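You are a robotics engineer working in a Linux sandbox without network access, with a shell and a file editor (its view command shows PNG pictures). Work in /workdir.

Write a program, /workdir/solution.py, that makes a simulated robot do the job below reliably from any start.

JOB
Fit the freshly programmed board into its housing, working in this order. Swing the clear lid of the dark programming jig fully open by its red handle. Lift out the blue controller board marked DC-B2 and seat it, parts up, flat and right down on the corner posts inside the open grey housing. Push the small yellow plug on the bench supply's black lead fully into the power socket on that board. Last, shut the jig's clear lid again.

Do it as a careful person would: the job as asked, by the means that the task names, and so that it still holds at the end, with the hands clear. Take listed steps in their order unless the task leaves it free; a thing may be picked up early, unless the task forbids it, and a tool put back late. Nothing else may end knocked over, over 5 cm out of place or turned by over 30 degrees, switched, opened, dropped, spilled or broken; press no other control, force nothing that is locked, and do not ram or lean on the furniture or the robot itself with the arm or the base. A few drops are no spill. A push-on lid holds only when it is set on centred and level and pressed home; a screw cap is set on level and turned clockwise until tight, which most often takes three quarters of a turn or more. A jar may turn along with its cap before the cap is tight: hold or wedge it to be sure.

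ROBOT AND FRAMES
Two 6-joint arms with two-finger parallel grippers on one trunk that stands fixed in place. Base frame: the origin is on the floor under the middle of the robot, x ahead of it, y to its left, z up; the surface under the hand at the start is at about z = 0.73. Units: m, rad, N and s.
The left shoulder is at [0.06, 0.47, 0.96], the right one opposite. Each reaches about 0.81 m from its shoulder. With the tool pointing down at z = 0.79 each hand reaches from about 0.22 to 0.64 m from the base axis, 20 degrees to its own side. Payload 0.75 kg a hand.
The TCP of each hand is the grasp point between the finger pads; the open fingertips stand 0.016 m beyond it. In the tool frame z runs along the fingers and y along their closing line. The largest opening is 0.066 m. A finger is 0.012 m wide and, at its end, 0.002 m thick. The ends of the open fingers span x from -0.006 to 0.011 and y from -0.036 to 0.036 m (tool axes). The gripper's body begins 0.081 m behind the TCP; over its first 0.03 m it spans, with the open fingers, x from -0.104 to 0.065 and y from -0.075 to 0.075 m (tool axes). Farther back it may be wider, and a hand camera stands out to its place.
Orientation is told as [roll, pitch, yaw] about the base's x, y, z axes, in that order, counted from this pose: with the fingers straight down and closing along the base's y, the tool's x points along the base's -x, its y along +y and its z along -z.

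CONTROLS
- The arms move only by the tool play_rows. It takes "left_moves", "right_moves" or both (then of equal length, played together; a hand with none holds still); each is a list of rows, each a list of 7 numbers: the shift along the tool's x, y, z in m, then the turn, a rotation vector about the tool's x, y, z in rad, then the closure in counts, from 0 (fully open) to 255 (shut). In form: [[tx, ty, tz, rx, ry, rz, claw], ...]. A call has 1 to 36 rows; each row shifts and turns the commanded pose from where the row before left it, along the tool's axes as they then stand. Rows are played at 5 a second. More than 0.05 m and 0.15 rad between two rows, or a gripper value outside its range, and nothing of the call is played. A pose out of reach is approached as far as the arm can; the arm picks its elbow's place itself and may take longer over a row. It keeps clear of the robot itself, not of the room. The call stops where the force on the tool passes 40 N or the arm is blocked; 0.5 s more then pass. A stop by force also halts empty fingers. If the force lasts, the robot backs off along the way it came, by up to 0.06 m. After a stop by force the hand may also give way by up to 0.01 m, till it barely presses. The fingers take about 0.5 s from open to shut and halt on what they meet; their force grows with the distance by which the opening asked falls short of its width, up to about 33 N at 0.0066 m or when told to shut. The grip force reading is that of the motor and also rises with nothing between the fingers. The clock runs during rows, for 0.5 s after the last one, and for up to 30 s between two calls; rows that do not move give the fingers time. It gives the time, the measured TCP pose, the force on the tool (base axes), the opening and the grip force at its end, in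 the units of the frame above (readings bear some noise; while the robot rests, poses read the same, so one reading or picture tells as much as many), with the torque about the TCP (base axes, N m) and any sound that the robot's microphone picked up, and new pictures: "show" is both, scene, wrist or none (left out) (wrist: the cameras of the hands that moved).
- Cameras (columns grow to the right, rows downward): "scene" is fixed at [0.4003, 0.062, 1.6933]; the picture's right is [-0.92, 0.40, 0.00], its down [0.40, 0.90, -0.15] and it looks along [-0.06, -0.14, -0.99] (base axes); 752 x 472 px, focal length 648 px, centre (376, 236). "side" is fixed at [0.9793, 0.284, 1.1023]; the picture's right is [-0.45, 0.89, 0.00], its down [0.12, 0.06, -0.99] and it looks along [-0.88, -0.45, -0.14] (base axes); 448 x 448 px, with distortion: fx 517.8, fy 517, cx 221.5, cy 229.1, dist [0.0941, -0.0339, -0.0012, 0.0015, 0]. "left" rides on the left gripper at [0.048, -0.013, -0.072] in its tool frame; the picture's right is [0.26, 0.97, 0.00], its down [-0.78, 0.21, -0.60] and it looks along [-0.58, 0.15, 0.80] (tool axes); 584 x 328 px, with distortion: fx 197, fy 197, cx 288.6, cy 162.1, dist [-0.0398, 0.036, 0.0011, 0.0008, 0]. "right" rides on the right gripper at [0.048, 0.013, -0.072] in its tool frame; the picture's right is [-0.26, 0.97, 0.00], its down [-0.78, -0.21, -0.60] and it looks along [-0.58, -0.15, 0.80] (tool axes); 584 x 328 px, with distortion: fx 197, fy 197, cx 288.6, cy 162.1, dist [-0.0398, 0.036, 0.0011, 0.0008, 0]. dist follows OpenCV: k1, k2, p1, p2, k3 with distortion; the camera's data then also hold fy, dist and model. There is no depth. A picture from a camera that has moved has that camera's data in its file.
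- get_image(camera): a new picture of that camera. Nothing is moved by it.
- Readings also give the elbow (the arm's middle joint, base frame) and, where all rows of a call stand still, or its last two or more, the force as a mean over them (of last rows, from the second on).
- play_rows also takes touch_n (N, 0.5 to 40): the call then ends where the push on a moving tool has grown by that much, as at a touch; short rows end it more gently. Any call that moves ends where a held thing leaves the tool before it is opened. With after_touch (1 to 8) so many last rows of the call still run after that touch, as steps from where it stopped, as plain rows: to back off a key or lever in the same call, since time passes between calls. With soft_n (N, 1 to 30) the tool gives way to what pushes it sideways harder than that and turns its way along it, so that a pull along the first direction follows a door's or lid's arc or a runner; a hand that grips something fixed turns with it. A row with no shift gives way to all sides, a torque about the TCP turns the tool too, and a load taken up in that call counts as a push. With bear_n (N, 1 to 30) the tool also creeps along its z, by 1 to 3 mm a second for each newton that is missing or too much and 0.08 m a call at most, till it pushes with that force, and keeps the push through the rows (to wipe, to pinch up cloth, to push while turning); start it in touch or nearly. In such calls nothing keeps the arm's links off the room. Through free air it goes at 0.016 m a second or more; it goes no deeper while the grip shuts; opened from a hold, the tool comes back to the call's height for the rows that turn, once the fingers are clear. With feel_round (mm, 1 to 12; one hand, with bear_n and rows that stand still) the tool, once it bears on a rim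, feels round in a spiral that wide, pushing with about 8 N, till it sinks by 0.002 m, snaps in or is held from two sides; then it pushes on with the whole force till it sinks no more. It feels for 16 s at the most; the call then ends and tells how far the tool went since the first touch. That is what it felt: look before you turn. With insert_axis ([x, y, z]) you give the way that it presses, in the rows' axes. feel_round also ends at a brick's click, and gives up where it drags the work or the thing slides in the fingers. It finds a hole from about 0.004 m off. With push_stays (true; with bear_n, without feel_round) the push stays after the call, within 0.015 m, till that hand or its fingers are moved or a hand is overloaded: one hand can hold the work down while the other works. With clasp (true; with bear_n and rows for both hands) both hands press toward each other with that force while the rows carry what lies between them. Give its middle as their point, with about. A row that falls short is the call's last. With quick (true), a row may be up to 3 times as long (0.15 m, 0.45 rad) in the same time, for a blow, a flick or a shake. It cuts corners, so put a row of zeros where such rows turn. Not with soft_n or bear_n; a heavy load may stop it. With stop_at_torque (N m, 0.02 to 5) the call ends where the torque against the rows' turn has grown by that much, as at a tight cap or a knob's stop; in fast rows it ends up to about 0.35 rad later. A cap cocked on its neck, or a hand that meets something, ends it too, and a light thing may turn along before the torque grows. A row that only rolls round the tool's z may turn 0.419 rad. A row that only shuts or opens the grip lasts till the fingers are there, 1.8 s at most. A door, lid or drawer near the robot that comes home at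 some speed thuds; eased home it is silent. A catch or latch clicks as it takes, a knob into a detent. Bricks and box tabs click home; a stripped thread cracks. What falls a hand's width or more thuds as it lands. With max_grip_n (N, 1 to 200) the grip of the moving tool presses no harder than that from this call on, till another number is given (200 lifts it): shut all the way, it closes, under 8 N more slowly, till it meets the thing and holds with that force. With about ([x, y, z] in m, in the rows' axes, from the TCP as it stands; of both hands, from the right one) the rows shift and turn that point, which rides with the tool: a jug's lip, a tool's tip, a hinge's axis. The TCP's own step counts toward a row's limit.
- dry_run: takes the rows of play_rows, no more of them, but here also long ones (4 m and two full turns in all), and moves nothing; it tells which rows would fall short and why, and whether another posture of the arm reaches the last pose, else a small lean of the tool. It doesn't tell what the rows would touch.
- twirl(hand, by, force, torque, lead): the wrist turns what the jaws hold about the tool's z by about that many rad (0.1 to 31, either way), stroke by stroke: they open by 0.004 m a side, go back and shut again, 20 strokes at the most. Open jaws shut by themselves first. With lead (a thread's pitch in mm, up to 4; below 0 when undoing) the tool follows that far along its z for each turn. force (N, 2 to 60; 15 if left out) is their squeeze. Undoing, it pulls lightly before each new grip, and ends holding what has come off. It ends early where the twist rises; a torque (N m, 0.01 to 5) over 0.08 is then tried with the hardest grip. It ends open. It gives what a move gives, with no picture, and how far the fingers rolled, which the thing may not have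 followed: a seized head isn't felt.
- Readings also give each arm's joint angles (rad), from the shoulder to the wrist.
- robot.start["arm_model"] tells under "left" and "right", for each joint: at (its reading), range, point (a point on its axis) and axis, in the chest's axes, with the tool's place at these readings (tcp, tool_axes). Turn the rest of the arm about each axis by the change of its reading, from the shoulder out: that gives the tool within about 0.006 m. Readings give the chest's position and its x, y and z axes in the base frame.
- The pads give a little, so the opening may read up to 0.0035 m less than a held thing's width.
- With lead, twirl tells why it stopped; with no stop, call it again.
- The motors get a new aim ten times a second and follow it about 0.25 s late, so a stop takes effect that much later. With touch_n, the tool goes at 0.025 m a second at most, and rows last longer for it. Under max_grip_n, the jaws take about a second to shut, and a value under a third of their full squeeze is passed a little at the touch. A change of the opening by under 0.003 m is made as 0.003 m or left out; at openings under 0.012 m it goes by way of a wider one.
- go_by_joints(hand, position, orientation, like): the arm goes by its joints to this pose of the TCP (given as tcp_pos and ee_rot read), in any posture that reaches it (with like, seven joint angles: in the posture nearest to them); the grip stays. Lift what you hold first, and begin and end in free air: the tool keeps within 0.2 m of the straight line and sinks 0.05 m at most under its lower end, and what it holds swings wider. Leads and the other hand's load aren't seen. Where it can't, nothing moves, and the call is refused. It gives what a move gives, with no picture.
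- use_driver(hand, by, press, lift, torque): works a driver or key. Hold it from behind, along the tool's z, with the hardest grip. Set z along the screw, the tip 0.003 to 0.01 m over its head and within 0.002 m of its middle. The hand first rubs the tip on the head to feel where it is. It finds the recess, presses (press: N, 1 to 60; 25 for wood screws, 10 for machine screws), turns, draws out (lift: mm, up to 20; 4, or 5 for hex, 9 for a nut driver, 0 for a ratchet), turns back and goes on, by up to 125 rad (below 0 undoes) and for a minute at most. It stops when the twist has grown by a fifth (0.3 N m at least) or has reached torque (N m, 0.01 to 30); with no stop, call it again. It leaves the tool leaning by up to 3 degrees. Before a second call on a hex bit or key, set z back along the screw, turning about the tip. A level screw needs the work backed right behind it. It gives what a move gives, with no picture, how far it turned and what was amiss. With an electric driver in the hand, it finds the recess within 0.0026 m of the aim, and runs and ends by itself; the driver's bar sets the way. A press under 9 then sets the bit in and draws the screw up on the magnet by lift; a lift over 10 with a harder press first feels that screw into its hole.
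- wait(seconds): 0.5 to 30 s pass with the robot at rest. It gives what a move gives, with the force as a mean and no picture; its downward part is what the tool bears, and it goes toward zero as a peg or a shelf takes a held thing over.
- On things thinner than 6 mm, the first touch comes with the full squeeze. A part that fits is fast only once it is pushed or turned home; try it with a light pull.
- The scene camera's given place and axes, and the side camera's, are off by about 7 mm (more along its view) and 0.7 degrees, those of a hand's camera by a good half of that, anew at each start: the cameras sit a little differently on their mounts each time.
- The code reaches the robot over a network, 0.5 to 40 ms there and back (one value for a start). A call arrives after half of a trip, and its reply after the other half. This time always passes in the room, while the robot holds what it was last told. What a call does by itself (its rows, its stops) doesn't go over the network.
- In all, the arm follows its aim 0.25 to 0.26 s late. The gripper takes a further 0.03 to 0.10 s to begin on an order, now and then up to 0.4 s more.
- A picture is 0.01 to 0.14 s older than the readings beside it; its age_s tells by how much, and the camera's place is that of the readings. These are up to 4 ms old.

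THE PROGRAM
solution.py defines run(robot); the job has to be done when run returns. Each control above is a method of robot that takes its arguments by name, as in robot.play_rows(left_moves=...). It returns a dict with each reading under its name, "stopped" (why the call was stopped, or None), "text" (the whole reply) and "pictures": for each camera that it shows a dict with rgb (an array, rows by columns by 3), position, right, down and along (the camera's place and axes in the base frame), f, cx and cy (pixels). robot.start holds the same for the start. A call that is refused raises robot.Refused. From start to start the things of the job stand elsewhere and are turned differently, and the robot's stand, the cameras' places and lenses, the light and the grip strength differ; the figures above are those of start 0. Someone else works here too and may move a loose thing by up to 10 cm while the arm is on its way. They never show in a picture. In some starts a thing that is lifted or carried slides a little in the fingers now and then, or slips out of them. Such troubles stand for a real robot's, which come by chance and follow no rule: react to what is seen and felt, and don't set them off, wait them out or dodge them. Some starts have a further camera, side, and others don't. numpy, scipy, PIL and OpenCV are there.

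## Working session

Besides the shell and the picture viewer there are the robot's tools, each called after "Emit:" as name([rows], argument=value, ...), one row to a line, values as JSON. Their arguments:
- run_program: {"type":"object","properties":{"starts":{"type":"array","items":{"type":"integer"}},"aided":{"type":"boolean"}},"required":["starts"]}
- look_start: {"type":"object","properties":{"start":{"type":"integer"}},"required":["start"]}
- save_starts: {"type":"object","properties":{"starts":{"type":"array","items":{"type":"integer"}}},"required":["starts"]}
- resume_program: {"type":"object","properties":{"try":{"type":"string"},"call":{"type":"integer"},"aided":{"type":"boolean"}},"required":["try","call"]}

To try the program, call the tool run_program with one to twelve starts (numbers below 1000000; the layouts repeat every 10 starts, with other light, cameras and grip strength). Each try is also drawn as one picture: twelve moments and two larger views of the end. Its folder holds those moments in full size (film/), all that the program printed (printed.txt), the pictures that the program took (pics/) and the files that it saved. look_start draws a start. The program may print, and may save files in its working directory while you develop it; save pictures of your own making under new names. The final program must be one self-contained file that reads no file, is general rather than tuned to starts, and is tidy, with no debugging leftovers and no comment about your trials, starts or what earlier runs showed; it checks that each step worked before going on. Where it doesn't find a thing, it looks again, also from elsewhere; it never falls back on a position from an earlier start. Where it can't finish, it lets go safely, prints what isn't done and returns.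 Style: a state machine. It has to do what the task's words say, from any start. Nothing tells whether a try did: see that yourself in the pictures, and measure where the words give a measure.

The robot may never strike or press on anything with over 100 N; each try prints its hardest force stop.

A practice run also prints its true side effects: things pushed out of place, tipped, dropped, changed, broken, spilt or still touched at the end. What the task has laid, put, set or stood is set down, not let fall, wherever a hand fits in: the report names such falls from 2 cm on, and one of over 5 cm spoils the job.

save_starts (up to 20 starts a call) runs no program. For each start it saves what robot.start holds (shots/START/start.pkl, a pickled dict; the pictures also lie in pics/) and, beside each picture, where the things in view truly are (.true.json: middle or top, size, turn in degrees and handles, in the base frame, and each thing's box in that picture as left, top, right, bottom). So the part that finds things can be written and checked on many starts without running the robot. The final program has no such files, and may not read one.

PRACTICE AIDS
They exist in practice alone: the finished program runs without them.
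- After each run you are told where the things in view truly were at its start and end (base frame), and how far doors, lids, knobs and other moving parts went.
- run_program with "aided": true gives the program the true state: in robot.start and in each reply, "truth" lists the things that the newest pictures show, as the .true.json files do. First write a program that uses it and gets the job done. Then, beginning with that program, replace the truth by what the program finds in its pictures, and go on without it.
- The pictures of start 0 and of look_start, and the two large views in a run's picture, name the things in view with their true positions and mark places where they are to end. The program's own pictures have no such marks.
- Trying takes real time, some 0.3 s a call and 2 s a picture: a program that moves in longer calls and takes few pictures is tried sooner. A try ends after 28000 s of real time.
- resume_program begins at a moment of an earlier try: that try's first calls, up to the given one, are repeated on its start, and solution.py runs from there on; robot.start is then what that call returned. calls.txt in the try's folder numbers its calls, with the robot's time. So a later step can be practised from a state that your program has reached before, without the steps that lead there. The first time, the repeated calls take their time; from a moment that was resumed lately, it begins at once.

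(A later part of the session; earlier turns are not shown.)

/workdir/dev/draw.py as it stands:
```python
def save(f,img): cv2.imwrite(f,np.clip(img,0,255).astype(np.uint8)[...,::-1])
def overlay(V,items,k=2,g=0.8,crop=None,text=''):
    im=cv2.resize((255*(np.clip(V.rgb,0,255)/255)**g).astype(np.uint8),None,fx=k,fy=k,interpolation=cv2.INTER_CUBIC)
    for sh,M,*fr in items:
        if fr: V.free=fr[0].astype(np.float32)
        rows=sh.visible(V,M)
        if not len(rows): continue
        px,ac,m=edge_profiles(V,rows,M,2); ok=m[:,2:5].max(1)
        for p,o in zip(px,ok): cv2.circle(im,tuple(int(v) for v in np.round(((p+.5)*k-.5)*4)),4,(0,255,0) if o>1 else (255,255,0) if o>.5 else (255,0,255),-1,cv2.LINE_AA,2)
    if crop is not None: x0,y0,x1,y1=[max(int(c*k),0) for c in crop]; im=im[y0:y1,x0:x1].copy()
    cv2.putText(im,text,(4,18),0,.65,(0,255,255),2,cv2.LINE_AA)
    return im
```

```bash
cd /workdir && cat src/10_geometry.py src/20_vision.py src/30_models.py
```

```text
import cv2
import numpy as np
from scipy import ndimage
from scipy.optimize import least_squares
from scipy.spatial.transform import Rotation

DEG = np.pi / 180
EX, EY, UP = np.eye(3)
TABLE = 0.73


# ---------------------------------------------------------------- geometry

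def unit(v):
    v = np.asarray(v, float)
    return v / np.maximum(np.linalg.norm(v, axis=-1, keepdims=True), 1e-12)


def turn(vector):
    return Rotation.from_rotvec(vector).as_matrix()


def turn_vector(matrix):
    return Rotation.from_matrix(matrix).as_rotvec()


def pose(rotation, place):
    T = np.eye(4)
    T[:3, :3], T[:3, 3] = rotation, place
    return T


def inverse(T):
    return pose(T[:3, :3].T, -T[:3, :3].T @ T[:3, 3])


def carry(T, points):
    return np.asarray(points, float) @ T[:3, :3].T + T[:3, 3]


def shifted(T, offset):
    return pose(T[:3, :3], T[:3, 3] + offset)


def swing(point, vector):
    """The motion that turns by a rotation vector about a point."""
    R = turn(vector)
    return pose(R, point - R @ np.asarray(point, float))


def level(place, yaw):
    return pose(turn(UP * yaw), place)


def yaw_of(T):
    return np.arctan2(T[1, 0], T[0, 0])


def tilt_of(T):
    return np.arccos(np.clip(T[2, 2], -1, 1))


def wrap(angle):
    return (angle + np.pi) % (2 * np.pi) - np.pi


def tool(place, heading, lean, roll=0.0):
    """Tool pose whose fingers lean from straight down toward a heading (degrees)."""
    R = turn(UP * heading * DEG) @ turn(EX * roll * DEG) @ turn(-EY * lean * DEG)
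    return pose(R @ np.diag([-1.0, 1.0, -1.0]), place)


def between(A, B, step, angle):
    """Evenly spaced poses from A (left out) to B."""
    w, d = turn_vector(A[:3, :3].T @ B[:3, :3]), B[:3, 3] - A[:3, 3]
    n = max(1, int(np.ceil(max(np.linalg.norm(d) / step, np.linalg.norm(w) / angle))))
    return [pose(A[:3, :3] @ turn(w * k / n), A[:3, 3] + d * k / n) for k in range(1, n + 1)]


# ---------------------------------------------------------------- pictures

class View:
    """One picture with its lens and the camera's pose in the room."""

    def __init__(self, picture):
        self.rgb = np.asarray(picture["rgb"], np.float32)
        axes = np.array([picture["right"], picture["down"], picture["along"]], float).T
        self.pose = pose(Rotation.from_matrix(axes).as_matrix(), picture["position"])
        self.focal = np.array([picture["f"], picture.get("fy", picture["f"])], float)
        self.centre = np.array([picture["cx"], picture["cy"]], float)
        self.dist = np.array(picture.get("dist", np.zeros(5)), float)
        self.free = np.ones(self.rgb.shape[:2], np.float32)
        self.free[:2] = self.free[-2:] = self.free[:, :2] = self.free[:, -2:] = 0

    def project(self, points):
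        """Pixels of points that are given in the camera's frame."""
        points = np.asarray(points, float)
        x, y = np.moveaxis(np.clip(points[..., :2] / np.maximum(points[..., 2:], 1e-4), -4, 4), -1, 0)
        k1, k2, p1, p2, k3 = self.dist
        r = np.minimum(x * x + y * y, 3.5)
        gain = 1 + r * (k1 + r * (k2 + r * k3))
        bent = [x * gain + 2 * p1 * x * y + p2 * (r + 2 * x * x),
                y * gain + 2 * p2 * x * y + p1 * (r + 2 * y * y)]
        return np.stack(bent, -1) * self.focal + self.centre

    def ray(self, pixels):
        """Directions in the room in which these pixels look."""
        pixels = np.asarray(pixels, float)
        flat = (pixels - self.centre) / self.focal
        for _ in range(20):
            rays = np.concatenate([flat, np.ones(flat.shape[:-1] + (1,))], -1)
            flat = flat + 0.7 * (pixels - self.project(rays)) / self.focal
        return unit(rays) @ self.pose[:3, :3].T

    def cover(self, corners, margin=2):
        """Marks the hull of these points in the room as hiding what lies behind it."""
        hull = cv2.convexHull(np.round(self.project(carry(inverse(self.pose), corners))).astype(np.int32))
        cv2.fillPoly(self.free, [hull], 0)
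        cv2.polylines(self.free, [hull], True, 0, 2 * margin + 1)


def sample(image, pixels):
    """Values of an image at pixels of any array shape."""
    flat = np.asarray(pixels, np.float32).reshape(-1, 2)
    grid = np.pad(flat, ((0, -len(flat) % 512), (0, 0))).reshape(-1, 512, 2)
    values = cv2.remap(image, grid, None, cv2.INTER_LINEAR, borderMode=cv2.BORDER_REPLICATE)
    return values.reshape((-1,) + image.shape[2:])[:len(flat)].reshape(pixels.shape[:-1] + image.shape[2:])


class Shape:
    """A thing as the colour edges that it shows and the boxes that may hide them."""

    def __init__(self, spacing=0.003):
        self.spacing, self.rows, self.boxes, self.outline = spacing, [], [], []

    def edge(self, a, b, inward, tone, face=(0, 0, 0), width=0.0, outline=False):
        """Toward `inward` the colour changes by `tone`.

        With a width it is a stripe of that tone, or a round rod if it has no `inward`.
        """
        a, b = np.array(a, float), np.array(b, float)
        n = max(2, int(round(np.linalg.norm(b - a) / self.spacing)))
        for share in (np.arange(n) + 0.5) / n:
            self.rows.append([*(a + share * (b - a)), *unit(b - a), *inward, *face, *tone, width])
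        if outline:
            self.outline.append((a, b, np.array(inward, float), np.array(tone, float)))

    def rectangle(self, xs, ys, z, tone, trim=0.001, walls=False, sides="lrbf", **options):
        (x0, x1), (y0, y1) = xs, ys
        edges = {"l": ((x0, y0 + trim, z), (x0, y1 - trim, z), EX),
                 "r": ((x1, y0 + trim, z), (x1, y1 - trim, z), -EX),
                 "b": ((x0 + trim, y0, z), (x1 - trim, y0, z), EY),
                 "f": ((x0 + trim, y1, z), (x1 - trim, y1, z), -EY)}
        for a, b, inward in (edges[side] for side in sides):
            if walls:
                self.edge(a, b, inward + walls * UP, tone, -walls * inward, **options)
            else:
                self.edge(a, b, inward, tone, UP, **options)

    def box(self, xs, ys, zs):
        self.boxes.append(np.array([xs, ys, zs], float).T)

    def add(self, other, lift, gain=1.0):
        """Takes in another shape, raised by `lift`, whose colours show `gain` times weaker."""
        rise = UP * lift
        self.rows += [[*(row[:3] + rise), *row[3:12], *(gain * np.array(row[12:15])), row[15]] for row in other.rows]
        self.outline += [(a + rise, b + rise, inward, gain * tone) for a, b, inward, tone in other.outline]
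        self.boxes += [box + rise for box in other.boxes]
        return self

    def visible(self, view, M):
        """The rows that the camera sees with the shape at M in its frame."""
        rows = np.array(self.rows)
        sight = inverse(M)[:3, 3] - rows[:, :3]
        facing = np.sum(unit(sight) * rows[:, 9:12], 1)
        seen = (facing > 0.03) | ~rows[:, 9:12].any(1)
        for box in self.boxes:
            ends = (box[:, None] - rows[:, :3]) / np.where(abs(sight) < 1e-9, 1e-9, sight)
            enter, leave = ends.min(0).max(1), ends.max(0).min(1)
            seen &= (leave - np.maximum(enter, 0)) * np.linalg.norm(sight, axis=1) < 0.0007
        points = carry(M, rows[:, :3])
        return rows[seen & (points[:, 2] > 0.01) & (sample(view.free, view.project(points)) > 0.99)]


def edge_profiles(view, rows, M, reach):
    """How well each edge point matches the picture at offsets across the edge."""
    def seen_at(offset):
        return view.project(carry(M, rows[:, :3] + offset))

    pixels = seen_at(0)
    along = unit(seen_at(1e-4 * rows[:, 3:6]) - pixels)
    across = along[:, ::-1] * [1, -1]
    rod = unit(np.cross(rows[:, 3:6], inverse(M)[:3, 3] - rows[:, :3]))
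    inward = np.where(rows[:, 6:9].any(1, keepdims=True), rows[:, 6:9], rod)
    scale = np.sum((seen_at(1e-4 * inward) - pixels) * across, 1) / 1e-4
    across = across * np.where(scale < 0, -1, 1)[:, None]
    steps = np.arange(-reach - 13, reach + 14)
    line = pixels[:, None] + steps[:, None] * across[:, None]
    colours = sum(sample(view.rgb, line + k * along[:, None]) for k in (-1.2, 0, 1.2)) / 3
    mean = ndimage.gaussian_filter1d(colours, 4.0, 1) + 12
    change = 4 * ndimage.gaussian_filter1d(colours, 1.1, 1, order=1)
    stripe = np.clip(np.round(0.3 * rows[:, 15] * abs(scale)), 1, 7) * (rows[:, 15] > 0)
    for size in np.unique(stripe[stripe > 0]):
        bend = ndimage.gaussian_filter1d(colours[stripe == size], size + 0.2, 1, order=2, truncate=6)
        change[stripe == size] = -3 * (size + 0.2) ** 2 * bend
    match = np.einsum("nsc,nc->ns", change / mean, rows[:, 12:15]) * (sample(view.free, line) > 0.99)
    return pixels, across, match[:, 12:-12]


def edge_matches(view, shape, T, reach):
    """For each visible edge point: its place, the nearest matching edge and that one's strength."""
    M = inverse(view.pose) @ T
    rows = shape.visible(view, M)
    if len(rows) < 4:
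        return None
    pixels, across, match = edge_profiles(view, rows, M, reach)
    offsets = np.arange(-reach, reach + 1)
    left, middle, right = match[:, :-2], match[:, 1:-1], match[:, 2:]
    merit = np.tanh(0.5 * middle) * ((middle >= left) & (middle > right)) * np.exp(-0.3 * (offsets / reach) ** 2)
    best = np.arange(len(rows)), merit.argmax(1)
    bend = np.maximum(2 * middle[best] - left[best] - right[best], 1e-6)
    found = offsets[best[1]] + np.clip(0.5 * (right[best] - left[best]) / bend, -0.5, 0.5)
    strength = np.clip(1.5 * middle[best] - 0.5, 0, 1) * (merit[best] > 0)

    def misses(trial):
        seen = view.project(carry(inverse(view.pose) @ trial, rows[:, :3]))
        return found - np.sum((seen - pixels) * across, 1)

    return misses, strength


def track(views, shape, T, spread, reaches=(10, 6, 4, 3, 2), prior=None):
    """Fits the shape's pose to the edges in the pictures.

    `spread` gives the expected shift and turn from the prior, along the shape's own axes.
    Returns the pose and the share of the visible edge points that match.
    """
    prior = T if prior is None else prior
    firm = 1 / np.asarray(spread, float) ** 2
    for reach in reaches:
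        matches = [match for view in views if (match := edge_matches(view, shape, T, reach))]
        if not matches:
            return T, 0.0
        strength = np.concatenate([weights for _, weights in matches])
        for _ in range(3):
            miss, *nudged = (np.concatenate([misses(T @ pose(turn(e[3:]), e[:3])) for misses, _ in matches])
                             for e in 1e-5 * np.eye(7, 6, -1))
            J = (miss - np.array(nudged)).T / 1e-5
            weight = strength / (1 + (miss / (0.3 * reach)) ** 2) ** 2 / (0.5 + 0.3 * reach) ** 2
            off = inverse(T) @ prior
            pull = np.r_[off[:3, 3], turn_vector(off[:3, :3])]
            step = np.linalg.solve(J.T * weight @ J + np.diag(firm), J.T @ (weight * miss) + firm * pull)
            T = T @ pose(turn(step[3:]), step[:3])
    return T, float(np.sum(strength * np.exp(-0.5 * (miss / 1.2) ** 2)) / max(len(miss), 30))


def search(view, shape, middle, reach, yaws, keep=5, cell=0.0025):
    """Level poses around `middle` at which the shape's outline best matches the picture."""
    size = max(np.abs(np.r_[a[:2], b[:2]]).max() for a, b, _, _ in shape.outline)
    inner, border = int(reach / cell), int(size / cell) + 2
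    axis = np.arange(-inner - border, inner + border + 1) * cell
    grid = np.stack([*np.meshgrid(axis, axis, indexing="ij"), np.zeros((len(axis),) * 2)], -1)
    logs = np.log(cv2.GaussianBlur(view.rgb, (0, 0), 0.8) + 12)
    found = []
    for yaw in yaws:
        frame = level(middle, yaw)
        total, length, planes = 0.0, 0, {}
        for a, b, inward, tone in shape.outline:
            if a[2] not in planes:
                pixels = view.project(carry(inverse(view.pose) @ frame, grid + UP * a[2]))
                planes[a[2]] = sample(logs, pixels), sample(view.free, pixels) > 0.99
            colours, free = planes[a[2]]
            k = int(abs(inward[1]) > abs(inward[0]))
            tones = colours @ tone.astype(np.float32) * np.float32(np.sign(inward[k]))
            change = np.clip(np.roll(tones, -1, k) - np.roll(tones, 1, k), 0, 1)
            change *= np.roll(free, -1, k) & np.roll(free, 1, k)
            n = max(1, int(np.linalg.norm(b - a) / cell))
            change = ndimage.uniform_filter1d(ndimage.maximum_filter1d(change, 2, k), n, 1 - k)
            i, j = border + np.round((a + b)[:2] / 2 / cell).astype(int)
            total = total + n * change[i:i + 2 * inner + 1, j:j + 2 * inner + 1]
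            length += n
        total = ndimage.gaussian_filter(total / length, 0.7)
        peaks = np.argwhere(total == ndimage.maximum_filter(total, 9))
        for i, j in peaks[np.argsort(-total[tuple(peaks.T)])[:keep]]:
            found.append((total[i, j], level(carry(frame, [(i - inner) * cell, (j - inner) * cell, 0]), yaw)))
    best = []
    for _, T in sorted(found, key=lambda item: -item[0]):
        if len(best) < keep and all(np.linalg.norm(T[:3, 3] - B[:3, 3]) > 0.012
                                    or abs(wrap(yaw_of(T) - yaw_of(B))) > 12 * DEG for B in best):
            best.append(T)
    return best


# ---------------------------------------------------------------- what the things look like

LIGHTER = np.array([1.0, 1.0, 1.0]) / 3
BLUER = np.array([-0.75, -0.25, 1.0])
GREENER = np.array([-0.4, 1.0, -0.6])
REDDER = np.array([1.0, -0.8, -0.2])
YELLOWER = np.array([0.2, 0.8, -1.0])

# The board's frame lies on its top face: x toward the socket's end, y toward the lettering.
SOCKET = np.array([0.030, -0.002, 0.0105])
# The jig's frame lies on the table under the board: x along the hinge, y toward the handle.
JIG_TOP, NEST = 0.0705, 0.089
HINGE = np.array([0.0, -0.0806, 0.112])
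HANDLE = np.array([0.0, 0.056, 0.1425])
# The housing's frame lies on the table under its middle, x along its length.
RIM, SEAT = 0.032, 0.013
# The plug's yellow body as (height over the barrel's tip, radius).
PLUG_PROFILE = [(0.007, 0.005), (0.009, 0.0057), (0.027, 0.0057), (0.036, 0.0035)]


def finger_points(points, side, opening):
    return np.asarray(points, float) * [1, side, 1] + EY * side * opening / 2


def finger_shape(opening):
    """The outline of the fingertips in the tool's frame."""
    shape = Shape(0.0012)
    near, far = np.array([0.008, 0.0007, 0.016]), np.array([-0.001, 0, 0.015])
    for side in (-1, 1):
        for a, b, inward in ((near, near + 0.03 * np.array([0.22, 0.40, -1]), (-1, -1, -1)),
                             (far, far + 0.03 * np.array([-0.37, 0.10, -1]), (1, 1, 0)),
                             (near, far, (0, 1, -1))):
            shape.edge(*finger_points([a, b], side, opening), finger_points(inward, side, 0), -5 * LIGHTER)
    return shape


def finger_hulls(opening):
    """Convex pieces that together hold the fingers, in the tool's frame."""
    blade = [(0.008, 0, 0.016), (0.008, 0.001, 0.016), (-0.001, 0, 0.015),
             (0.021, 0.025, -0.045), (0.021, 0.005, -0.045), (-0.024, 0.005, -0.045), (-0.024, 0.025, -0.045)]
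    root = [(0.020, 0.005, -0.040), (0.020, 0.030, -0.038), (0.020, 0.041, -0.046), (0.015, 0.045, -0.07),
            (0.015, 0.005, -0.07), (-0.024, 0.005, -0.045), (-0.024, 0.045, -0.07), (-0.024, 0.005, -0.07)]
    return [finger_points(piece, side, opening) for side in (-1, 1) for piece in (blade, root)]


def block(shape, xs, ys, zs, tone):
    """A box of one tone: its foot where a wall faces the camera, its top edge elsewhere."""
    shape.rectangle(xs, ys, zs[0], tone, walls=1)
    shape.rectangle(xs, ys, zs[1], tone, walls=-1)
    shape.box(xs, ys, zs)


def board_shape(socket=True):
    shape = Shape(0.002)
    for z, walls in ((-0.0016, 1), (0, -1)):
        shape.rectangle((-0.05, 0.05), (-0.035, 0.035), z, 3 * BLUER, 0.002, walls, "lrf", outline=not z)
    shape.edge((-0.034, -0.0255, 0), (0.034, -0.0255, 0), UP - EY, 3 * GREENER, EY)
    shape.rectangle((-0.035, 0.035), (-0.0335, -0.0255), 0.0098, 4 * GREENER, outline=True, sides="lrb")
    shape.edge((-0.034, -0.0255, 0.0098), (0.034, -0.0255, 0.0098), -EY, 4 * LIGHTER, UP, outline=True)
    shape.box((-0.035, 0.035), (-0.0335, -0.0255), (0, 0.0098))
    if socket:
        shape.spacing = 0.0012
        x, y, z = SOCKET
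        block(shape, (x - 0.0065, x + 0.0065), (y - 0.0065, y + 0.0065), (0, z), -2 * BLUER - 2 * LIGHTER)
        for angle in np.arange(8) * np.pi / 4:
            out, side = turn(UP * angle)[:, :2].T
            shape.edge(SOCKET + 0.0045 * out - 0.001 * side, SOCKET + 0.0045 * out + 0.001 * side,
                       -out, 2 * LIGHTER, UP)
    return shape


def guides(shape, z, tone):
    """The tops of the four angles that hold the board's corners."""
    for x in (-1, 1):
        for y in (-1, 1):
            shape.edge((0.054 * x, 0.026 * y, z), (0.054 * x, 0.040 * y, z), EX, tone, UP, 0.004)
            shape.edge((0.041 * x, 0.0393 * y, z), (0.055 * x, 0.0393 * y, z), EY, tone, UP, 0.004)


def handle_shape():
    """The bar of the handle, in the frame of the shut jig."""
    shape = Shape(0.002)
    shape.edge(HANDLE - 0.03 * EX, HANDLE + 0.03 * EX, (0, 0, 0), 1.5 * REDDER, width=0.01)
    return shape


def jig_shape(shut):
    shape = Shape(0.005)
    xs, ys = (-0.099, 0.099), (-0.099, 0.0795)
    shape.rectangle((-0.095, 0.095), (-0.094, 0.075), 0.005, 3 * BLUER, 0.006, 1, "lrb")
    shape.rectangle(xs, ys, JIG_TOP, 2.5 * BLUER, 0.006, -1, "lrb", outline=True)
    shape.rectangle(xs, ys, JIG_TOP, 2 * BLUER - LIGHTER, 0.006, 0, "f", outline=True)
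    shape.box(xs, ys, (0.02, JIG_TOP))
    shape.spacing = 0.003
    for x in (-0.0715, 0.0715):
        shape.rectangle((x - 0.006, x + 0.006), (0.054, 0.066), 0.1075, 4 * LIGHTER)
    guides(shape, 0.093, 4 * LIGHTER)
    if shut:
        shape.add(handle_shape(), 0).add(board_shape(socket=False), NEST, 2.2)
        for side in (-1, 1):
            shape.outline += 2 * [(HANDLE + [-0.04, 0.005 * side, 0], HANDLE + [0.04, 0.005 * side, 0],
                                   -side * EY, 2 * REDDER)]
    return shape


def housing_shape():
    shape = Shape(0.003)
    xs, ys = (-0.065, 0.065), (-0.05, 0.05)
    shape.rectangle(xs, ys, 0, 3 * BLUER, 0.003, 1, outline=True)
    shape.rectangle(xs, ys, RIM, 3 * BLUER, 0.003, -1, outline=True)
    shape.rectangle((-0.0618, 0.0618), (-0.0468, 0.0468), RIM, -4 * LIGHTER, 0.003, outline=True)
    shape.rectangle((-0.038, 0.038), (-0.0216, 0.0216), 0.0105, 6 * LIGHTER, 0.002)
    guides(shape, 0.017, 6 * LIGHTER)
    for side in (-1, 1):
        shape.box(sorted((0.0618 * side, 0.065 * side)), ys, (0, RIM))
        shape.box(xs, sorted((0.0468 * side, 0.05 * side)), (0, RIM))
    return shape


class PlugShape(Shape):
    """The plug's round yellow body; its frame lies at the barrel's tip, z toward the lead."""

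    def __init__(self):
        super().__init__(0.0012)
        angles = np.arange(16) * np.pi / 8
        self.skin = np.array([(r * np.cos(a), r * np.sin(a), z) for z, r in PLUG_PROFILE for a in angles])

    def visible(self, view, M):
        seen = carry(M, self.skin)
        flat = (seen[:, :2] / np.maximum(seen[:, 2:], 1e-3)).astype(np.float32)
        corners = self.skin[cv2.convexHull(flat, returnPoints=False).ravel()]
        self.rows = []
        for a, b in zip(corners, np.roll(corners, 1, 0)):
            self.edge(a, b, unit(self.skin.mean(0) - (a + b) / 2), 3 * YELLOWER)
        return super().visible(view, M)
```

```bash
cd /workdir && cat src/40_arm.py src/50_job.py
```

```text
# ---------------------------------------------------------------- the arms

class Chain:
    """The kinematics of one arm."""

    def __init__(self, start, name):
        model = start["arm_model"][name]
        chest = pose(Rotation.from_matrix(np.array(start["chest axes"]).T).as_matrix(), start["chest position"])
        self.used = [0, 1, 3, 4, 5, 6]
        self.zero = np.array(model["at"])[self.used]
        self.limits = np.array(model["range"])[self.used]
        self.points = carry(chest, np.array(model["point"])[self.used])
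        self.axes = unit(np.array(model["axis"])[self.used]) @ chest[:3, :3].T
        self.tip = chest @ pose(Rotation.from_matrix(np.array(model["tool_axes"]).T).as_matrix(), model["tcp"])
        self.shoulder = self.points[1]

    def forward(self, q):
        """The tool's pose and its Jacobian."""
        T, points, axes = np.eye(4), [], []
        for point, axis, R in zip(self.points, self.axes, turn(self.axes * (q - self.zero)[:, None])):
            points.append(carry(T, point))
            axes.append(T[:3, :3] @ axis)
            T = T @ pose(R, point - R @ point)
        T = T @ self.tip
        return T, np.vstack([np.cross(axes, T[:3, 3] - np.array(points)).T, np.array(axes).T])

    def solve(self, T, q):
        """Joint angles near q for a pose, and by how much they miss it."""
        scale = np.array([1, 1, 1, 0.2, 0.2, 0.2])
        for _ in range(60):
            now, J = self.forward(q)
            miss = scale * np.r_[T[:3, 3] - now[:3, 3], turn_vector(T[:3, :3] @ now[:3, :3].T)]
            if np.linalg.norm(miss) < 3e-5:
                break
            J = J * scale[:, None]
            step = np.linalg.solve(J.T @ J + 2e-5 * np.eye(6), J.T @ miss)
            q = np.clip(q + step * min(1, 0.3 / max(abs(step).max(), 1e-9)), *self.limits.T)
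        return q, np.linalg.norm(miss)

    def strain(self, poses):
        """0 for poses that the arm holds at ease; it grows near the ends of its reach and ranges."""
        worst = 0.0
        for T in poses:
            q, miss = self.solve(T, self.zero)
            stretch = np.linalg.norm(T[:3, 3] - 0.2 * T[:3, 2] - self.shoulder)
            room = np.minimum(q - self.limits[:, 0], self.limits[:, 1] - q).min()
            worst = max(worst, 1000 * miss + max(0, (stretch - 0.56) / 0.02) ** 2
                        + max(0, (0.08 - room) / 0.04) + max(0, (0.35 - q[4]) / 0.1))
        return worst


class Hand:
    """One arm with its gripper and camera.

    Poses are true ones: what the camera has shown of the readings' error is allowed for. The
    joints are soft and stick, so each is led by its friction band and by the load it is to bear.
    """

    BAND = np.array([3.0, 21.0, 5.0, 3.5, 4.0, 3.5]) * 1e-3
    STIFFNESS = np.array([50.0, 130.0, 230.0, 10.4, 37.0, 10.4])
    WIDEST = 0.066

    def __init__(self, robot, name):
        self.robot, self.name, self.reply = robot, name, robot.start
        self.chain = Chain(robot.start, name)
        self.command, self.claw = self.read, 0
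        self.sag = np.array([0, -5.0, -2.0, 0, 0, 0]) * 1e-3
        self.twist, self.rise = np.eye(3), 0.0
        self.mount, self.mount_match = None, 0.0

    @property
    def read(self):
        R = Rotation.from_euler("xyz", self.reply[self.name + "_ee_rot"]).as_matrix()
        return pose(R @ np.diag([-1.0, 1.0, -1.0]), self.reply[self.name + "_tcp_pos"])

    @property
    def pose(self):
        return pose(self.twist @ self.read[:3, :3], self.read[:3, 3] + UP * self.rise)

    @property
    def place(self):
        return self.pose[:3, 3]

    @property
    def joints(self):
        return self.chain.solve(self.read, np.array(self.reply[self.name + "_joint angles"])[self.chain.used])[0]

    @property
    def opening(self):
        return self.reply[self.name + "_width"]

    def as_read(self, T):
        return pose(self.twist.T @ T[:3, :3], T[:3, 3] - UP * self.rise)

    def play(self, commands, **options):
        """Sends these commanded poses as rows. Returns False if the call was stopped."""
        path = [self.command]
        for T in commands:
            path += between(path[-1], T, 0.048, 0.145)
        for first in range(1, len(path), 36):
            steps = [inverse(A) @ B for A, B in zip(path[first - 1:], path[first:first + 36])]
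            rows = [[*map(float, D[:3, 3]), *map(float, turn_vector(D[:3, :3])), self.claw] for D in steps]
            self.reply = self.robot.play_rows(**{self.name + "_moves": rows}, **options)
            if self.reply["stopped"]:
                self.command = self.read
                return False
            self.command = path[first + len(rows) - 1]
        return True

    def follow(self, poses, force=(0, 0, 0), free=True, hold=1):
        """Goes through the poses, pushing with a force; in free air it learns the joints' sag."""
        q = first = self.joints
        rest, way = q.copy(), np.zeros(6)
        aim = self.chain.solve(self.command, q)[0]
        commands = []
        for T in poses:
            q = self.chain.solve(self.as_read(T), q)[0]
            load = self.chain.forward(q)[1][:3].T @ np.asarray(force, float) / self.STIFFNESS
            moves = abs(q - rest) > 0.0006
            if not free:
                moves[:] = True
            way = np.where(moves, np.clip((q - rest + load) / 0.0006, -1, 1), way)
            if not commands:
                commands.append(np.where(moves, rest + self.sag + load + 0.8 * way * self.BAND, aim))
            aim = np.where(moves, q + self.sag + load + way * self.BAND, aim)
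            rest = np.where(moves, q, rest)
            commands.append(aim)
        done = self.play([self.chain.forward(c)[0] for c in commands + [aim] * hold])
        if done and free:
            q = self.joints
            gain = np.where(abs(q - first) > 0.001, 0.6, 0.4) * (way != 0)
            self.sag += gain * np.clip(aim - q - way * self.BAND - self.sag, -0.02, 0.02)
        return done

    def move(self, T, step=0.03, **options):
        return self.follow(between(self.pose, T, step, 0.1), **options)

    def miss(self, T, point=(0, 0, 0)):
        """How far a point of the tool is from its place at T, and the turn to T."""
        return (carry(T, point) - carry(self.pose, point),
                np.linalg.norm(turn_vector(T[:3, :3] @ self.pose[:3, :3].T)))

    def settle(self, T, within=0.0012, tries=3, step=0.02):
        for _ in range(tries):
            shift, angle = self.miss(T)
            if np.linalg.norm(shift) < within and angle < 12 * within:
                return True
            self.move(T, step)
        return False

    def relax(self):
        """Takes the load off the joints where the hand stands."""
        self.play([self.chain.forward(self.joints + self.sag)[0]] * 2)

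    def grip(self, opening):
        self.claw = int(round(255 * (1 - opening / self.WIDEST)))
        self.play([self.command] * 4)

    def calibrate(self, picture):
        """Finds the camera's place on the hand from where it sees the fingertips."""
        view = View(picture)
        given = inverse(self.read) @ view.pose
        view.pose = np.eye(4)
        for reach in (20, 30, 12):
            M, match = track([view], finger_shape(self.opening), inverse(given), [0.005] * 3 + [0.004] * 3,
                             (reach, 14, 10, 6, 4, 3, 2))
            if self.mount is None or match > self.mount_match:
                self.mount, self.mount_match = inverse(M), match

    def view(self):
        picture = self.robot.get_image(camera=self.name)["pictures"][self.name]
        if self.mount_match < 0.8 and self.opening > 0.06:
            self.calibrate(picture)
        view = View(picture)
        view.pose = self.pose @ self.mount
        self.hide(view)
        return view

    def hide(self, view):
        for hull in finger_hulls(self.opening):
            view.cover(carry(self.pose, hull))

    def agree(self, view, seen, height, yaw=None):
        """Corrects the hand's pose by a thing that is known to lie level at a height.

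        Returns the thing's pose. With a yaw, the thing is taken to be turned that way.
        """
        if yaw is None or abs(wrap(yaw - yaw_of(seen))) > 8 * DEG:
            yaw = yaw_of(seen)
        R = turn(UP * yaw) @ seen[:3, :3].T
        place = self.place + R @ (seen[:3, 3] - self.place)
        self.twist, self.rise = R @ self.twist, self.rise + height - place[2]
        view.pose = self.pose @ self.mount
        return level([*place[:2], height], yaw)


# ---------------------------------------------------------------- the job

def lid_pose(jig, angle):
    """Where the shut lid's frame (that of the jig) has got to at an angle in degrees."""
    return jig @ swing(HINGE, EX * angle * DEG)


def find(view, shape, guess, reach, turns, spread, least=0.5):
    """The best match of a level shape near a guess, or None."""
    best, match = track([view], shape, guess, spread, (14, 10, 6, 4, 3, 2))
    if match < 0.7:
        cell = 0.0025 if reach < 0.08 else 0.004
        for T in search(view, shape, guess[:3, 3], reach, yaw_of(guess) + np.array(turns) * DEG, cell=cell):
            T, score = track([view], shape, T, spread, (8, 5, 4, 3, 2))
            if score > match:
                best, match = T, score
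    return best if match >= least else None


class Job:
    ROUGH = [0.02, 0.02, 0.02, 0.07, 0.07, 0.07]
    FINE = [0.01, 0.01, 0.006, 0.02, 0.02, 0.04]

    def __init__(self, robot):
        self.robot = robot
        self.hands = [Hand(robot, "left"), Hand(robot, "right")]
        self.jig = self.housing = self.board = self.plug = None
        self.shapes = {"shut": jig_shape(True), "open": jig_shape(False), "housing": housing_shape(),
                       "board": board_shape(), "handle": handle_shape(), "plug": PlugShape(),
                       "loaded": jig_shape(False).add(board_shape(), NEST)}

    def park(self, hand):
        side = np.sign(hand.chain.shoulder[1])
        hand.move(tool([0.31, 0.36 * side, 1.07], -25 * side, 0), 0.04)

    def scene(self):
        return View(self.robot.get_image(camera="scene")["pictures"]["scene"])

    def sight(self, hand, name, guess, spread, reach=0.05):
        view = hand.view()
        seen = find(view, self.shapes[name], guess, reach, (-14, -7, 0, 7, 14), spread)
        self.last = view
        return None if seen is None else hand.agree(view, seen, guess[2, 3], yaw_of(guess))

    def survey(self):
        for hand in self.hands:
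            hand.calibrate(self.robot.start["pictures"][hand.name])
            self.park(hand)
        view = self.scene()
        middle, spread = level([0.45, 0, TABLE], 0), [0.02, 0.02, 0.008, 0.012, 0.012, 0.1]
        jig = find(view, self.shapes["shut"], middle, 0.35, np.arange(0, 360, 7.5), spread)
        housing = find(view, self.shapes["housing"], middle, 0.35, np.arange(0, 180, 7.5), spread, 0.6)
        self.jig = level([*jig[:2, 3], TABLE], yaw_of(jig))
        yaw = yaw_of(jig) + wrap(2 * (yaw_of(housing) - yaw_of(jig))) / 2
        self.housing = level([*housing[:2, 3], TABLE], yaw)
        return "open_lid"

    def handle_grip(self, angle, lean):
        place = carry(lid_pose(self.jig, angle), HANDLE - 0.005 * EX)
        return tool(place, yaw_of(self.jig) / DEG, lean + 0.08 * angle, 0.5 * angle)

    def lid_angle(self, hand):
        arm, shut = carry(inverse(self.jig), hand.place) - HINGE, HANDLE - HINGE
        return (np.arctan2(arm[2], arm[1]) - np.arctan2(shut[2], shut[1])) / DEG

    def open_lid(self):
        hand = self.hands[1]
        lean = self.lid_lean = min(range(30, 56, 3), key=lambda lean: 0.05 * lean + hand.chain.strain(
            [self.handle_grip(angle, lean) for angle in (0, 45, 95)]))
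        back = self.jig[:3, :3] @ unit(UP - 0.6 * EX)
        hand.move(shifted(self.handle_grip(0, lean - 15), 0.11 * back - 0.03 * self.jig[:3, 1]))
        self.jig = self.sight(hand, "shut", self.jig, self.ROUGH)
        hand.grip(0.03)
        hand.settle(shifted(self.handle_grip(0, lean), 0.04 * back), 0.003, 2)
        self.jig = self.sight(hand, "shut", self.jig, self.FINE)
        hand.settle(self.handle_grip(0, lean), 0.002)
        hand.view()
        hand.grip(0)
        held = hand.pose
        for force in np.arange(1, 22, 1.5):
            hand.follow([held], UP * force, free=False, hold=2)
            if hand.place[2] - held[2, 3] > 0.01:
                break
        angle = self.lid_angle(hand)
        for end in (35, 65, 95):
            hand.follow([self.handle_grip(a, lean) for a in np.arange(angle + 3, end + 3, 3)], free=False)
            angle = end
        hand.follow([self.handle_grip(96, lean)], -1.5 * self.jig[:3, 1], free=False, hold=3)
        hand.relax()
        hand.grip(0.03)
        hand.view()
        hand.move(shifted(hand.pose, -0.04 * hand.pose[:3, 2]), 0.012)
        hand.view()
        hand.move(shifted(hand.pose, -0.05 * hand.pose[:3, 2]), 0.02)
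        hand.view()
        self.park(hand)
        hand.grip(hand.WIDEST)
        self.scene()
        return "take_board"

    @staticmethod
    def socket_grip(board, lean):
        drop = 0.016 * np.cos(lean * DEG) + 0.008 * np.sin(lean * DEG)
        ahead = 0.0125 * np.sin(lean * DEG) - 0.0035 * np.cos(lean * DEG)
        return board @ tool([SOCKET[0], SOCKET[1] + ahead, drop + 0.0015], -90, lean)

    def take_board(self):
        hand = self.hands[0]
        seat = shifted(self.housing, UP * SEAT)
        lean = self.board_lean = min(range(0, 46, 3), key=lambda lean: 0.05 * lean + hand.chain.strain(
            [self.socket_grip(T, lean) for T in (shifted(self.jig, UP * NEST), seat, shifted(seat, UP * 0.11))]))
        hand.move(self.jig @ tool([0, 0.05, NEST + 0.11], -90, 10))
        self.jig = self.sight(hand, "loaded", self.jig, self.ROUGH)
        self.board = shifted(self.jig, UP * NEST)
        hand.grip(0.024)
        for height in (0.035, 0.014, 0.0):
            hand.settle(shifted(self.socket_grip(self.board, lean), UP * height), 0.0012 + 0.04 * height)
            self.board = self.sight(hand, "board", self.board, self.FINE, 0.02)
        hand.grip(0)
        hand.view()
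        self.held = inverse(hand.pose) @ self.board
        hand.move(shifted(hand.pose, UP * 0.04), 0.008)
        self.held = inverse(hand.pose) @ track([hand.view()], self.shapes["board"], hand.pose @ self.held,
                                               [0.003] * 3 + [0.05] * 3)[0]
        return "seat_board"

    def seat_board(self):
        hand = self.hands[0]
        over = shifted(self.housing, UP * (hand.pose @ self.held)[2, 3] - UP * TABLE)
        front = self.housing[:3, 1]
        hand.move(shifted(over, 0.035 * front) @ inverse(self.held), 0.02)
        for height, aside in ((0.08, 0.035), (0.05, 0.02), (0.03, 0), (0.012, 0), (0.009, 0)):
            hand.settle(shifted(self.housing, UP * (SEAT + height) + aside * front) @ inverse(self.held),
                        0.001 + 0.03 * height)
            view = hand.view()
            self.held = inverse(hand.pose) @ track([view], self.shapes["board"], hand.pose @ self.held,
                                                   [0.001] * 3 + [0.02] * 3, (6, 4, 3, 2))[0]
            view.cover(carry(hand.pose @ self.held, [(x, y, z) for x in (-0.05, 0.05) for y in (-0.035, 0.035)
                                                     for z in (-0.002, 0)]))
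            seen = find(view, self.shapes["housing"], self.housing, 0.03, (-7, 0, 7), self.FINE)
            if seen is not None:
                self.housing = hand.agree(view, seen, TABLE, yaw_of(self.housing))
        hand.move(shifted(self.housing, UP * (SEAT - 0.003)) @ inverse(self.held), 0.004, free=False)
        hand.view()
        hand.relax()
        hand.grip(0.024)
        hand.view()
        hand.move(shifted(hand.pose, UP * 0.05), 0.012)
        hand.grip(hand.WIDEST)
        hand.view()
        hand.move(self.housing @ tool([0.0, 0.06, 0.13], -90, 20))
        hand.view()
        return None

    def run(self, state="survey"):
        while state:
            state = getattr(self, state)()


def run(robot):
    Job(robot).run()
```

```bash
cd /workdir && cat dev/build.sh dev/tail.py dev/ld.py dev/ov.sh
```

```text
#!/bin/bash
# build.sh final | build.sh '{"stop":..., "resume":...}'
cd /workdir
if [ "$1" = final ]; then cat src/*.py > solution.py; else
cat src/*.py dev/tail.py > solution.py
python3 - "$1" <<'P'
import json,sys
c=dict(log=True,states="survey open_lid check_open take_board seat_board check_board take_plug push_plug check_plug shut_lid check_shut finish give_up".split()); c.update(json.loads(sys.argv[1] or '{}')); json.dump(c,open('dev/cfg.json','w'))
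P
fi
python3 -m py_compile solution.py

# ================= dev harness
import pickle, os, time, traceback, json
np.set_printoptions(precision=1,suppress=True,linewidth=200)
exec(open('/workdir/dev/draw.py').read())
_F=open('dbg.txt','w'); _S=dict(n=0,truth={},pics=0,t0=time.time())
def dbg(*a): print(*a,file=_F,flush=True)
class _Rob:
    def __init__(s,r): s.r=r; s.start=r.start; s.Refused=r.Refused; s.log=[]; s.up(r.start)
    def up(s,r):
        for t in r.get('truth') or []:
            if 'centre' in t: _S['truth'][t['name']]=t
    def __getattr__(s,k):
        def f(**kw):
            r=getattr(s.r,k)(**kw); _S['n']+=1; s.up(r); s.log.append((_S['n'],k,kw,r))
            ex=[(x,r[x]) for x in r if not x.startswith(('left','right','chest','stopped','text','clock','truth','pictures','stops so','taken'))]
            if r.get('stopped') or ex: dbg('  !',_S['n'],k,r.get('stopped'),ex)
            if k=='get_image' and r.get('truth'): dbg('   T',_tr(r['truth']))
            return r
        return f
def _tr(T):
    o=[]
    for t in T:
        n={'programming jig lid':'lid','controller board':'brd','controller housing':'hou','supply lead plug':'plg','programming jig':'jig'}.get(t['name'])
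        if n=='lid': o.append(f"lid {t['now']}")
        elif n and 'centre' in t: o.append(f"{n} {','.join(str(int(round(1e3*c))) for c in t['centre'])} y{t['yaw']:.0f} t{t['tilt']}")
    return ' | '.join(sorted(o))
def _jig(T): return f"{T[:3,3]*1e3} y{yaw_of(T)/DEG:.1f} t{tilt_of(T)/DEG:.1f}"
_follow=Hand.follow
def _f(s,poses,force=(0,0,0),free=True,**k):
    r=_follow(s,poses,force,free,**k); d,a=s.miss(poses[-1])
    dbg(_S['n'],s.name[0],'at',s.place*1e3,'miss',d*1e3,f'{a/DEG:.1f}','' if free else f'F{np.array(force,float)} read {np.array(s.reply[s.name+"_wrist_force"])}',f'w{s.opening*1e3:.1f}'); return r
Hand.follow=_f
_grip=Hand.grip
def _g(s,*a,**k): r=_grip(s,*a,**k); dbg(_S['n'],s.name[0],'grip',a,f'w{s.opening*1e3:.1f}',s.reply[s.name+'_grip_force']); return r
Hand.grip=_g
_agree=Hand.agree
def _a(s,*a,**k): r=_agree(s,*a,**k); dbg('   agree',s.name[0],_jig(r),'twist',turn_vector(s.twist)/DEG,f'rise {s.rise*1e3:.1f}'); return r
Hand.agree=_a
_VI=View.__init__; _views=[]
def _vi(s,p): _VI(s,p); s.n=_S['n']; s.fits={}; _views.append(s)
View.__init__=_vi
_track=track
def track(views,shape,*a,**k):
    T,m=_track(views,shape,*a,**k)
    for v in views:
        if m>=v.fits.get(id(shape),(0,0,-1))[2] or len(views)>1: v.fits[id(shape)]=(shape,inverse(v.pose)@T,m,v.free.copy()>0)
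    return T,m
def _flush():
    os.makedirs('ov',exist_ok=True)
    for v in _views:
        try: save(f'ov/{v.n:03d}.jpg',overlay(v,[(f[0],f[1],f[3]) for f in v.fits.values()],1.5,text=f'{v.n} '+' '.join(f'{f[2]:.2f}' for f in v.fits.values())))
        except Exception as e: dbg('ov',e)
    dbg('scores',*[f'{v.n}:'+'/'.join(f'{f[2]:.2f}' for f in v.fits.values()) for v in _views if v.fits]); _views.clear()
def run(robot):
    rob=_Rob(robot); cfg=json.load(open('/workdir/dev/cfg.json')); state='survey'
    if cfg.get('resume'):
        job,state,_S['n']=pickle.load(open(cfg['resume'],'rb')); old=job; rob.start=dict(old['start'],**robot.start); job=Job(rob)
        for h,d in zip(job.hands,old['hands']): h.__dict__.update(d)
        job.__dict__.update({k:(job.hands[v[1]] if isinstance(v,tuple) and v[:1]==('hand',) else v) for k,v in old['job'].items()}); state=cfg.get('state') or state
    else: job=Job(rob)
    def wrap_(name):
        f=getattr(job,name)
        def g():
            keep={k:(('hand',job.hands.index(v)) if isinstance(v,Hand) else v) for k,v in job.__dict__.items() if k not in('robot','hands','shapes','last') and not callable(v) and not isinstance(v,View)}
            pickle.dump((dict(start={k:v for k,v in rob.start.items() if k!='pictures'},job=keep,hands=[{k:v for k,v in h.__dict__.items() if k not in('robot','chain')} for h in job.hands]),name,_S['n']),open(f'st_{_S["n"]}_{name}.pkl','wb'))
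            dbg('==',name,_S['n']); _S.setdefault('seq',[]).append(f"{name}@{_S['n']}")
            if name==cfg.get('stop'): raise KeyboardInterrupt
            return f()
        setattr(job,name,g)
    for name in cfg['states']:
        if hasattr(job,name): wrap_(name)
    try: job.run(state)
    except KeyboardInterrupt: pass
    except Exception: dbg(traceback.format_exc()); print(traceback.format_exc()[-500:])
    print(*_S.get('seq',[])); _flush()
    if cfg.get('log'): pickle.dump(dict(start=robot.start,log=rob.log),open('log.pkl','wb'))
import glob,pickle,json,sys
for _f in sorted(glob.glob('/workdir/src/*.py')): exec(compile(open(_f).read(),_f,'exec'))
np.set_printoptions(precision=4,suppress=True,linewidth=200)
def rpose(r,h): return pose(Rotation.from_euler('xyz',r[h+'_ee_rot']).as_matrix()@np.diag([-1.,1,-1]),r[h+'_tcp_pos'])
def save(f,img): cv2.imwrite(f,np.clip(img,0,255).astype(np.uint8)[...,::-1])
def tile(I,cols):
    h=max(i.shape[0] for i in I); w=max(i.shape[1] for i in I); I=[np.pad(i,((0,h-i.shape[0]),(0,w-i.shape[1]),(0,0))) for i in I]
    while len(I)%cols: I.append(0*I[0])
    return np.vstack([np.hstack(I[i:i+cols]) for i in range(0,len(I),cols)])
exec(open('/workdir/dev/draw.py').read())
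def rect(V,M,z,xs,ys,res,g=0.7,step=0.01):
    X,Y=np.meshgrid(np.arange(xs[0],xs[1],res),np.arange(ys[1],ys[0],-res))
    im=(255*(np.clip(sample(V.rgb,V.project(carry(M,np.stack([X,Y,0*X+z],-1)))),0,255)/255)**g).astype(np.uint8)
    for x in np.arange(-30,31)*step:
        for y in np.arange(-30,31)*step: cv2.drawMarker(im,(int(round((x-xs[0])/res)),int(round((ys[1]-y)/res))),(255,0,0) if abs(x*y)>1e-9 else (255,255,0),cv2.MARKER_CROSS,5)
    return im
def truth(s):
    T={}
    for f in glob.glob(f'/workdir/shots/{s}/pics/*.true.json'):
        for t in json.load(open(f))['things']:
            if 'centre' in t: T[t['name']]=t
    return T
def shot(s): return pickle.load(open(f'/workdir/shots/{s}/start.pkl','rb'))
def wrist(r,h,C):
    V=View(r['pictures'][h]); V.pose=rpose(r,h)@C
    for hull in finger_hulls(r[h+'_width']): V.cover(carry(rpose(r,h),hull))
    return V
def calib(r,h):
    V=View(r['pictures'][h]); C=inverse(rpose(r,h))@V.pose; V.pose=np.eye(4)
    return inverse(track([V],finger_shape(r[h+'_width']),inverse(C),[.005]*3+[.004]*3,(20,14,10,6,4,3,2))[0])
def runlog(run):
    """call number -> last readings merged with that call's pictures"""
    d=pickle.load(open(f'/workdir/runs/{run}/log.pkl','rb')); last=d['start']; out={0:last}
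    for n,k,kw,r in d['log']:
        last=dict(last,**r); out[n]=last
    return out
def bundle(sh,views,fixed=lambda r:False,sig=3.0,reaches=(7,5,4,3,3),minn=8):
    R0=np.array(sh.rows); key=lambda r:(tuple(np.round(r[:3]-(r[:3]@r[3:6])*r[3:6],5)),tuple(np.round(r[3:15],2)))
    keys=list(dict.fromkeys(key(r) for r in R0)); g=np.array([keys.index(key(r)) for r in R0]); nE=len(keys)
    s=np.array([0.02 if fixed(R0[list(g).index(i)]) else sig for i in range(nE)]).repeat(3)
    X=np.zeros((nE,3)); Ms=[M for V,M in views]
    tagged=Shape(); tagged.boxes=sh.boxes; tagged.rows=np.c_[R0,g]
    for reach in reaches:
        A=[];b=[];W=[];G=[];Q=[]
        for vi,(V,_) in enumerate(views):
            M=Ms[vi]; rows=tagged.visible(V,M).copy()
            if not len(rows): continue
            gi=rows[:,16].astype(int); rows[:,:3]+=X[gi]*1e-3
            px,ac,m=edge_profiles(V,rows,M,reach); mid=m[:,1:-1]; k=mid.argmax(1); n=np.arange(len(k))
            l,c,r=m[n,k],m[n,k+1],m[n,k+2]; f=k-reach+np.clip(.5*(r-l)/np.maximum(2*c-l-r,1e-6),-.5,.5)
            Jr=np.zeros((len(k),3*nE+6*len(views)))
            for j,e in enumerate(np.eye(3)): Jr[n,3*gi+j]=np.sum((V.project(carry(M,rows[:,:3]+1e-4*e))-px)*ac,1)*10
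            for j,e in enumerate(1e-5*np.eye(6)): Jr[:,3*nE+6*vi+j]=np.sum((V.project(carry(M@pose(turn(e[3:]),e[:3]),rows[:,:3]))-px)*ac,1)*100
            A.append(Jr);b.append(f);W.append(np.clip(1.5*c-.5,0,1)*(c>=l)*(c>=r));G.append(gi);Q.append(c)
        A=np.vstack(A);b=np.concatenate(b);W=np.concatenate(W);G=np.concatenate(G);Q=np.concatenate(Q); w=W/(1+(b/reach*2)**2)
        P=np.r_[1/s**2,np.tile([1/20**2]*3+[1/50**2]*3,len(views))]*3; x0=np.r_[X.ravel(),np.zeros(6*len(views))]
        for _ in range(5):
            x=np.linalg.solve(A.T*w@A+np.diag(P),A.T@(w*b)-P*x0); e=b-A@x; w=W/(1+(e/(.25*reach))**2)**2
        X+=x[:3*nE].reshape(-1,3)
        for vi in range(len(views)): d=x[3*nE+6*vi:][:6]*1e-3; Ms[vi]=Ms[vi]@pose(turn(d[3:]),d[:3])
    for i,k in enumerate(keys):
        m=G==i
        if m.sum()>=minn: print((np.array(k[0])*1e3).round(1),'xyz'[np.argmax(np.abs(k[1][:3]))],'->',(np.array(k[0])*1e3+X[i]).round(1),int((W[m]>.3).sum()),'/',m.sum(),'r',np.median(Q[m]).round(1),'mad',np.median(abs(e[m])).round(2))
    return Ms
#!/bin/bash
# ov.sh run cols scale n...
r=$1; c=$2; s=$3; shift 3; f=""; for n in "$@"; do f="$f /workdir/runs/$r/ov/$(printf %03d $n).jpg"; done
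[ -z "$f" ] && f=$(ls /workdir/runs/$r/ov/*.jpg)
python3 /workdir/dev/mont.py /workdir/view/a.png $c $s $f
```

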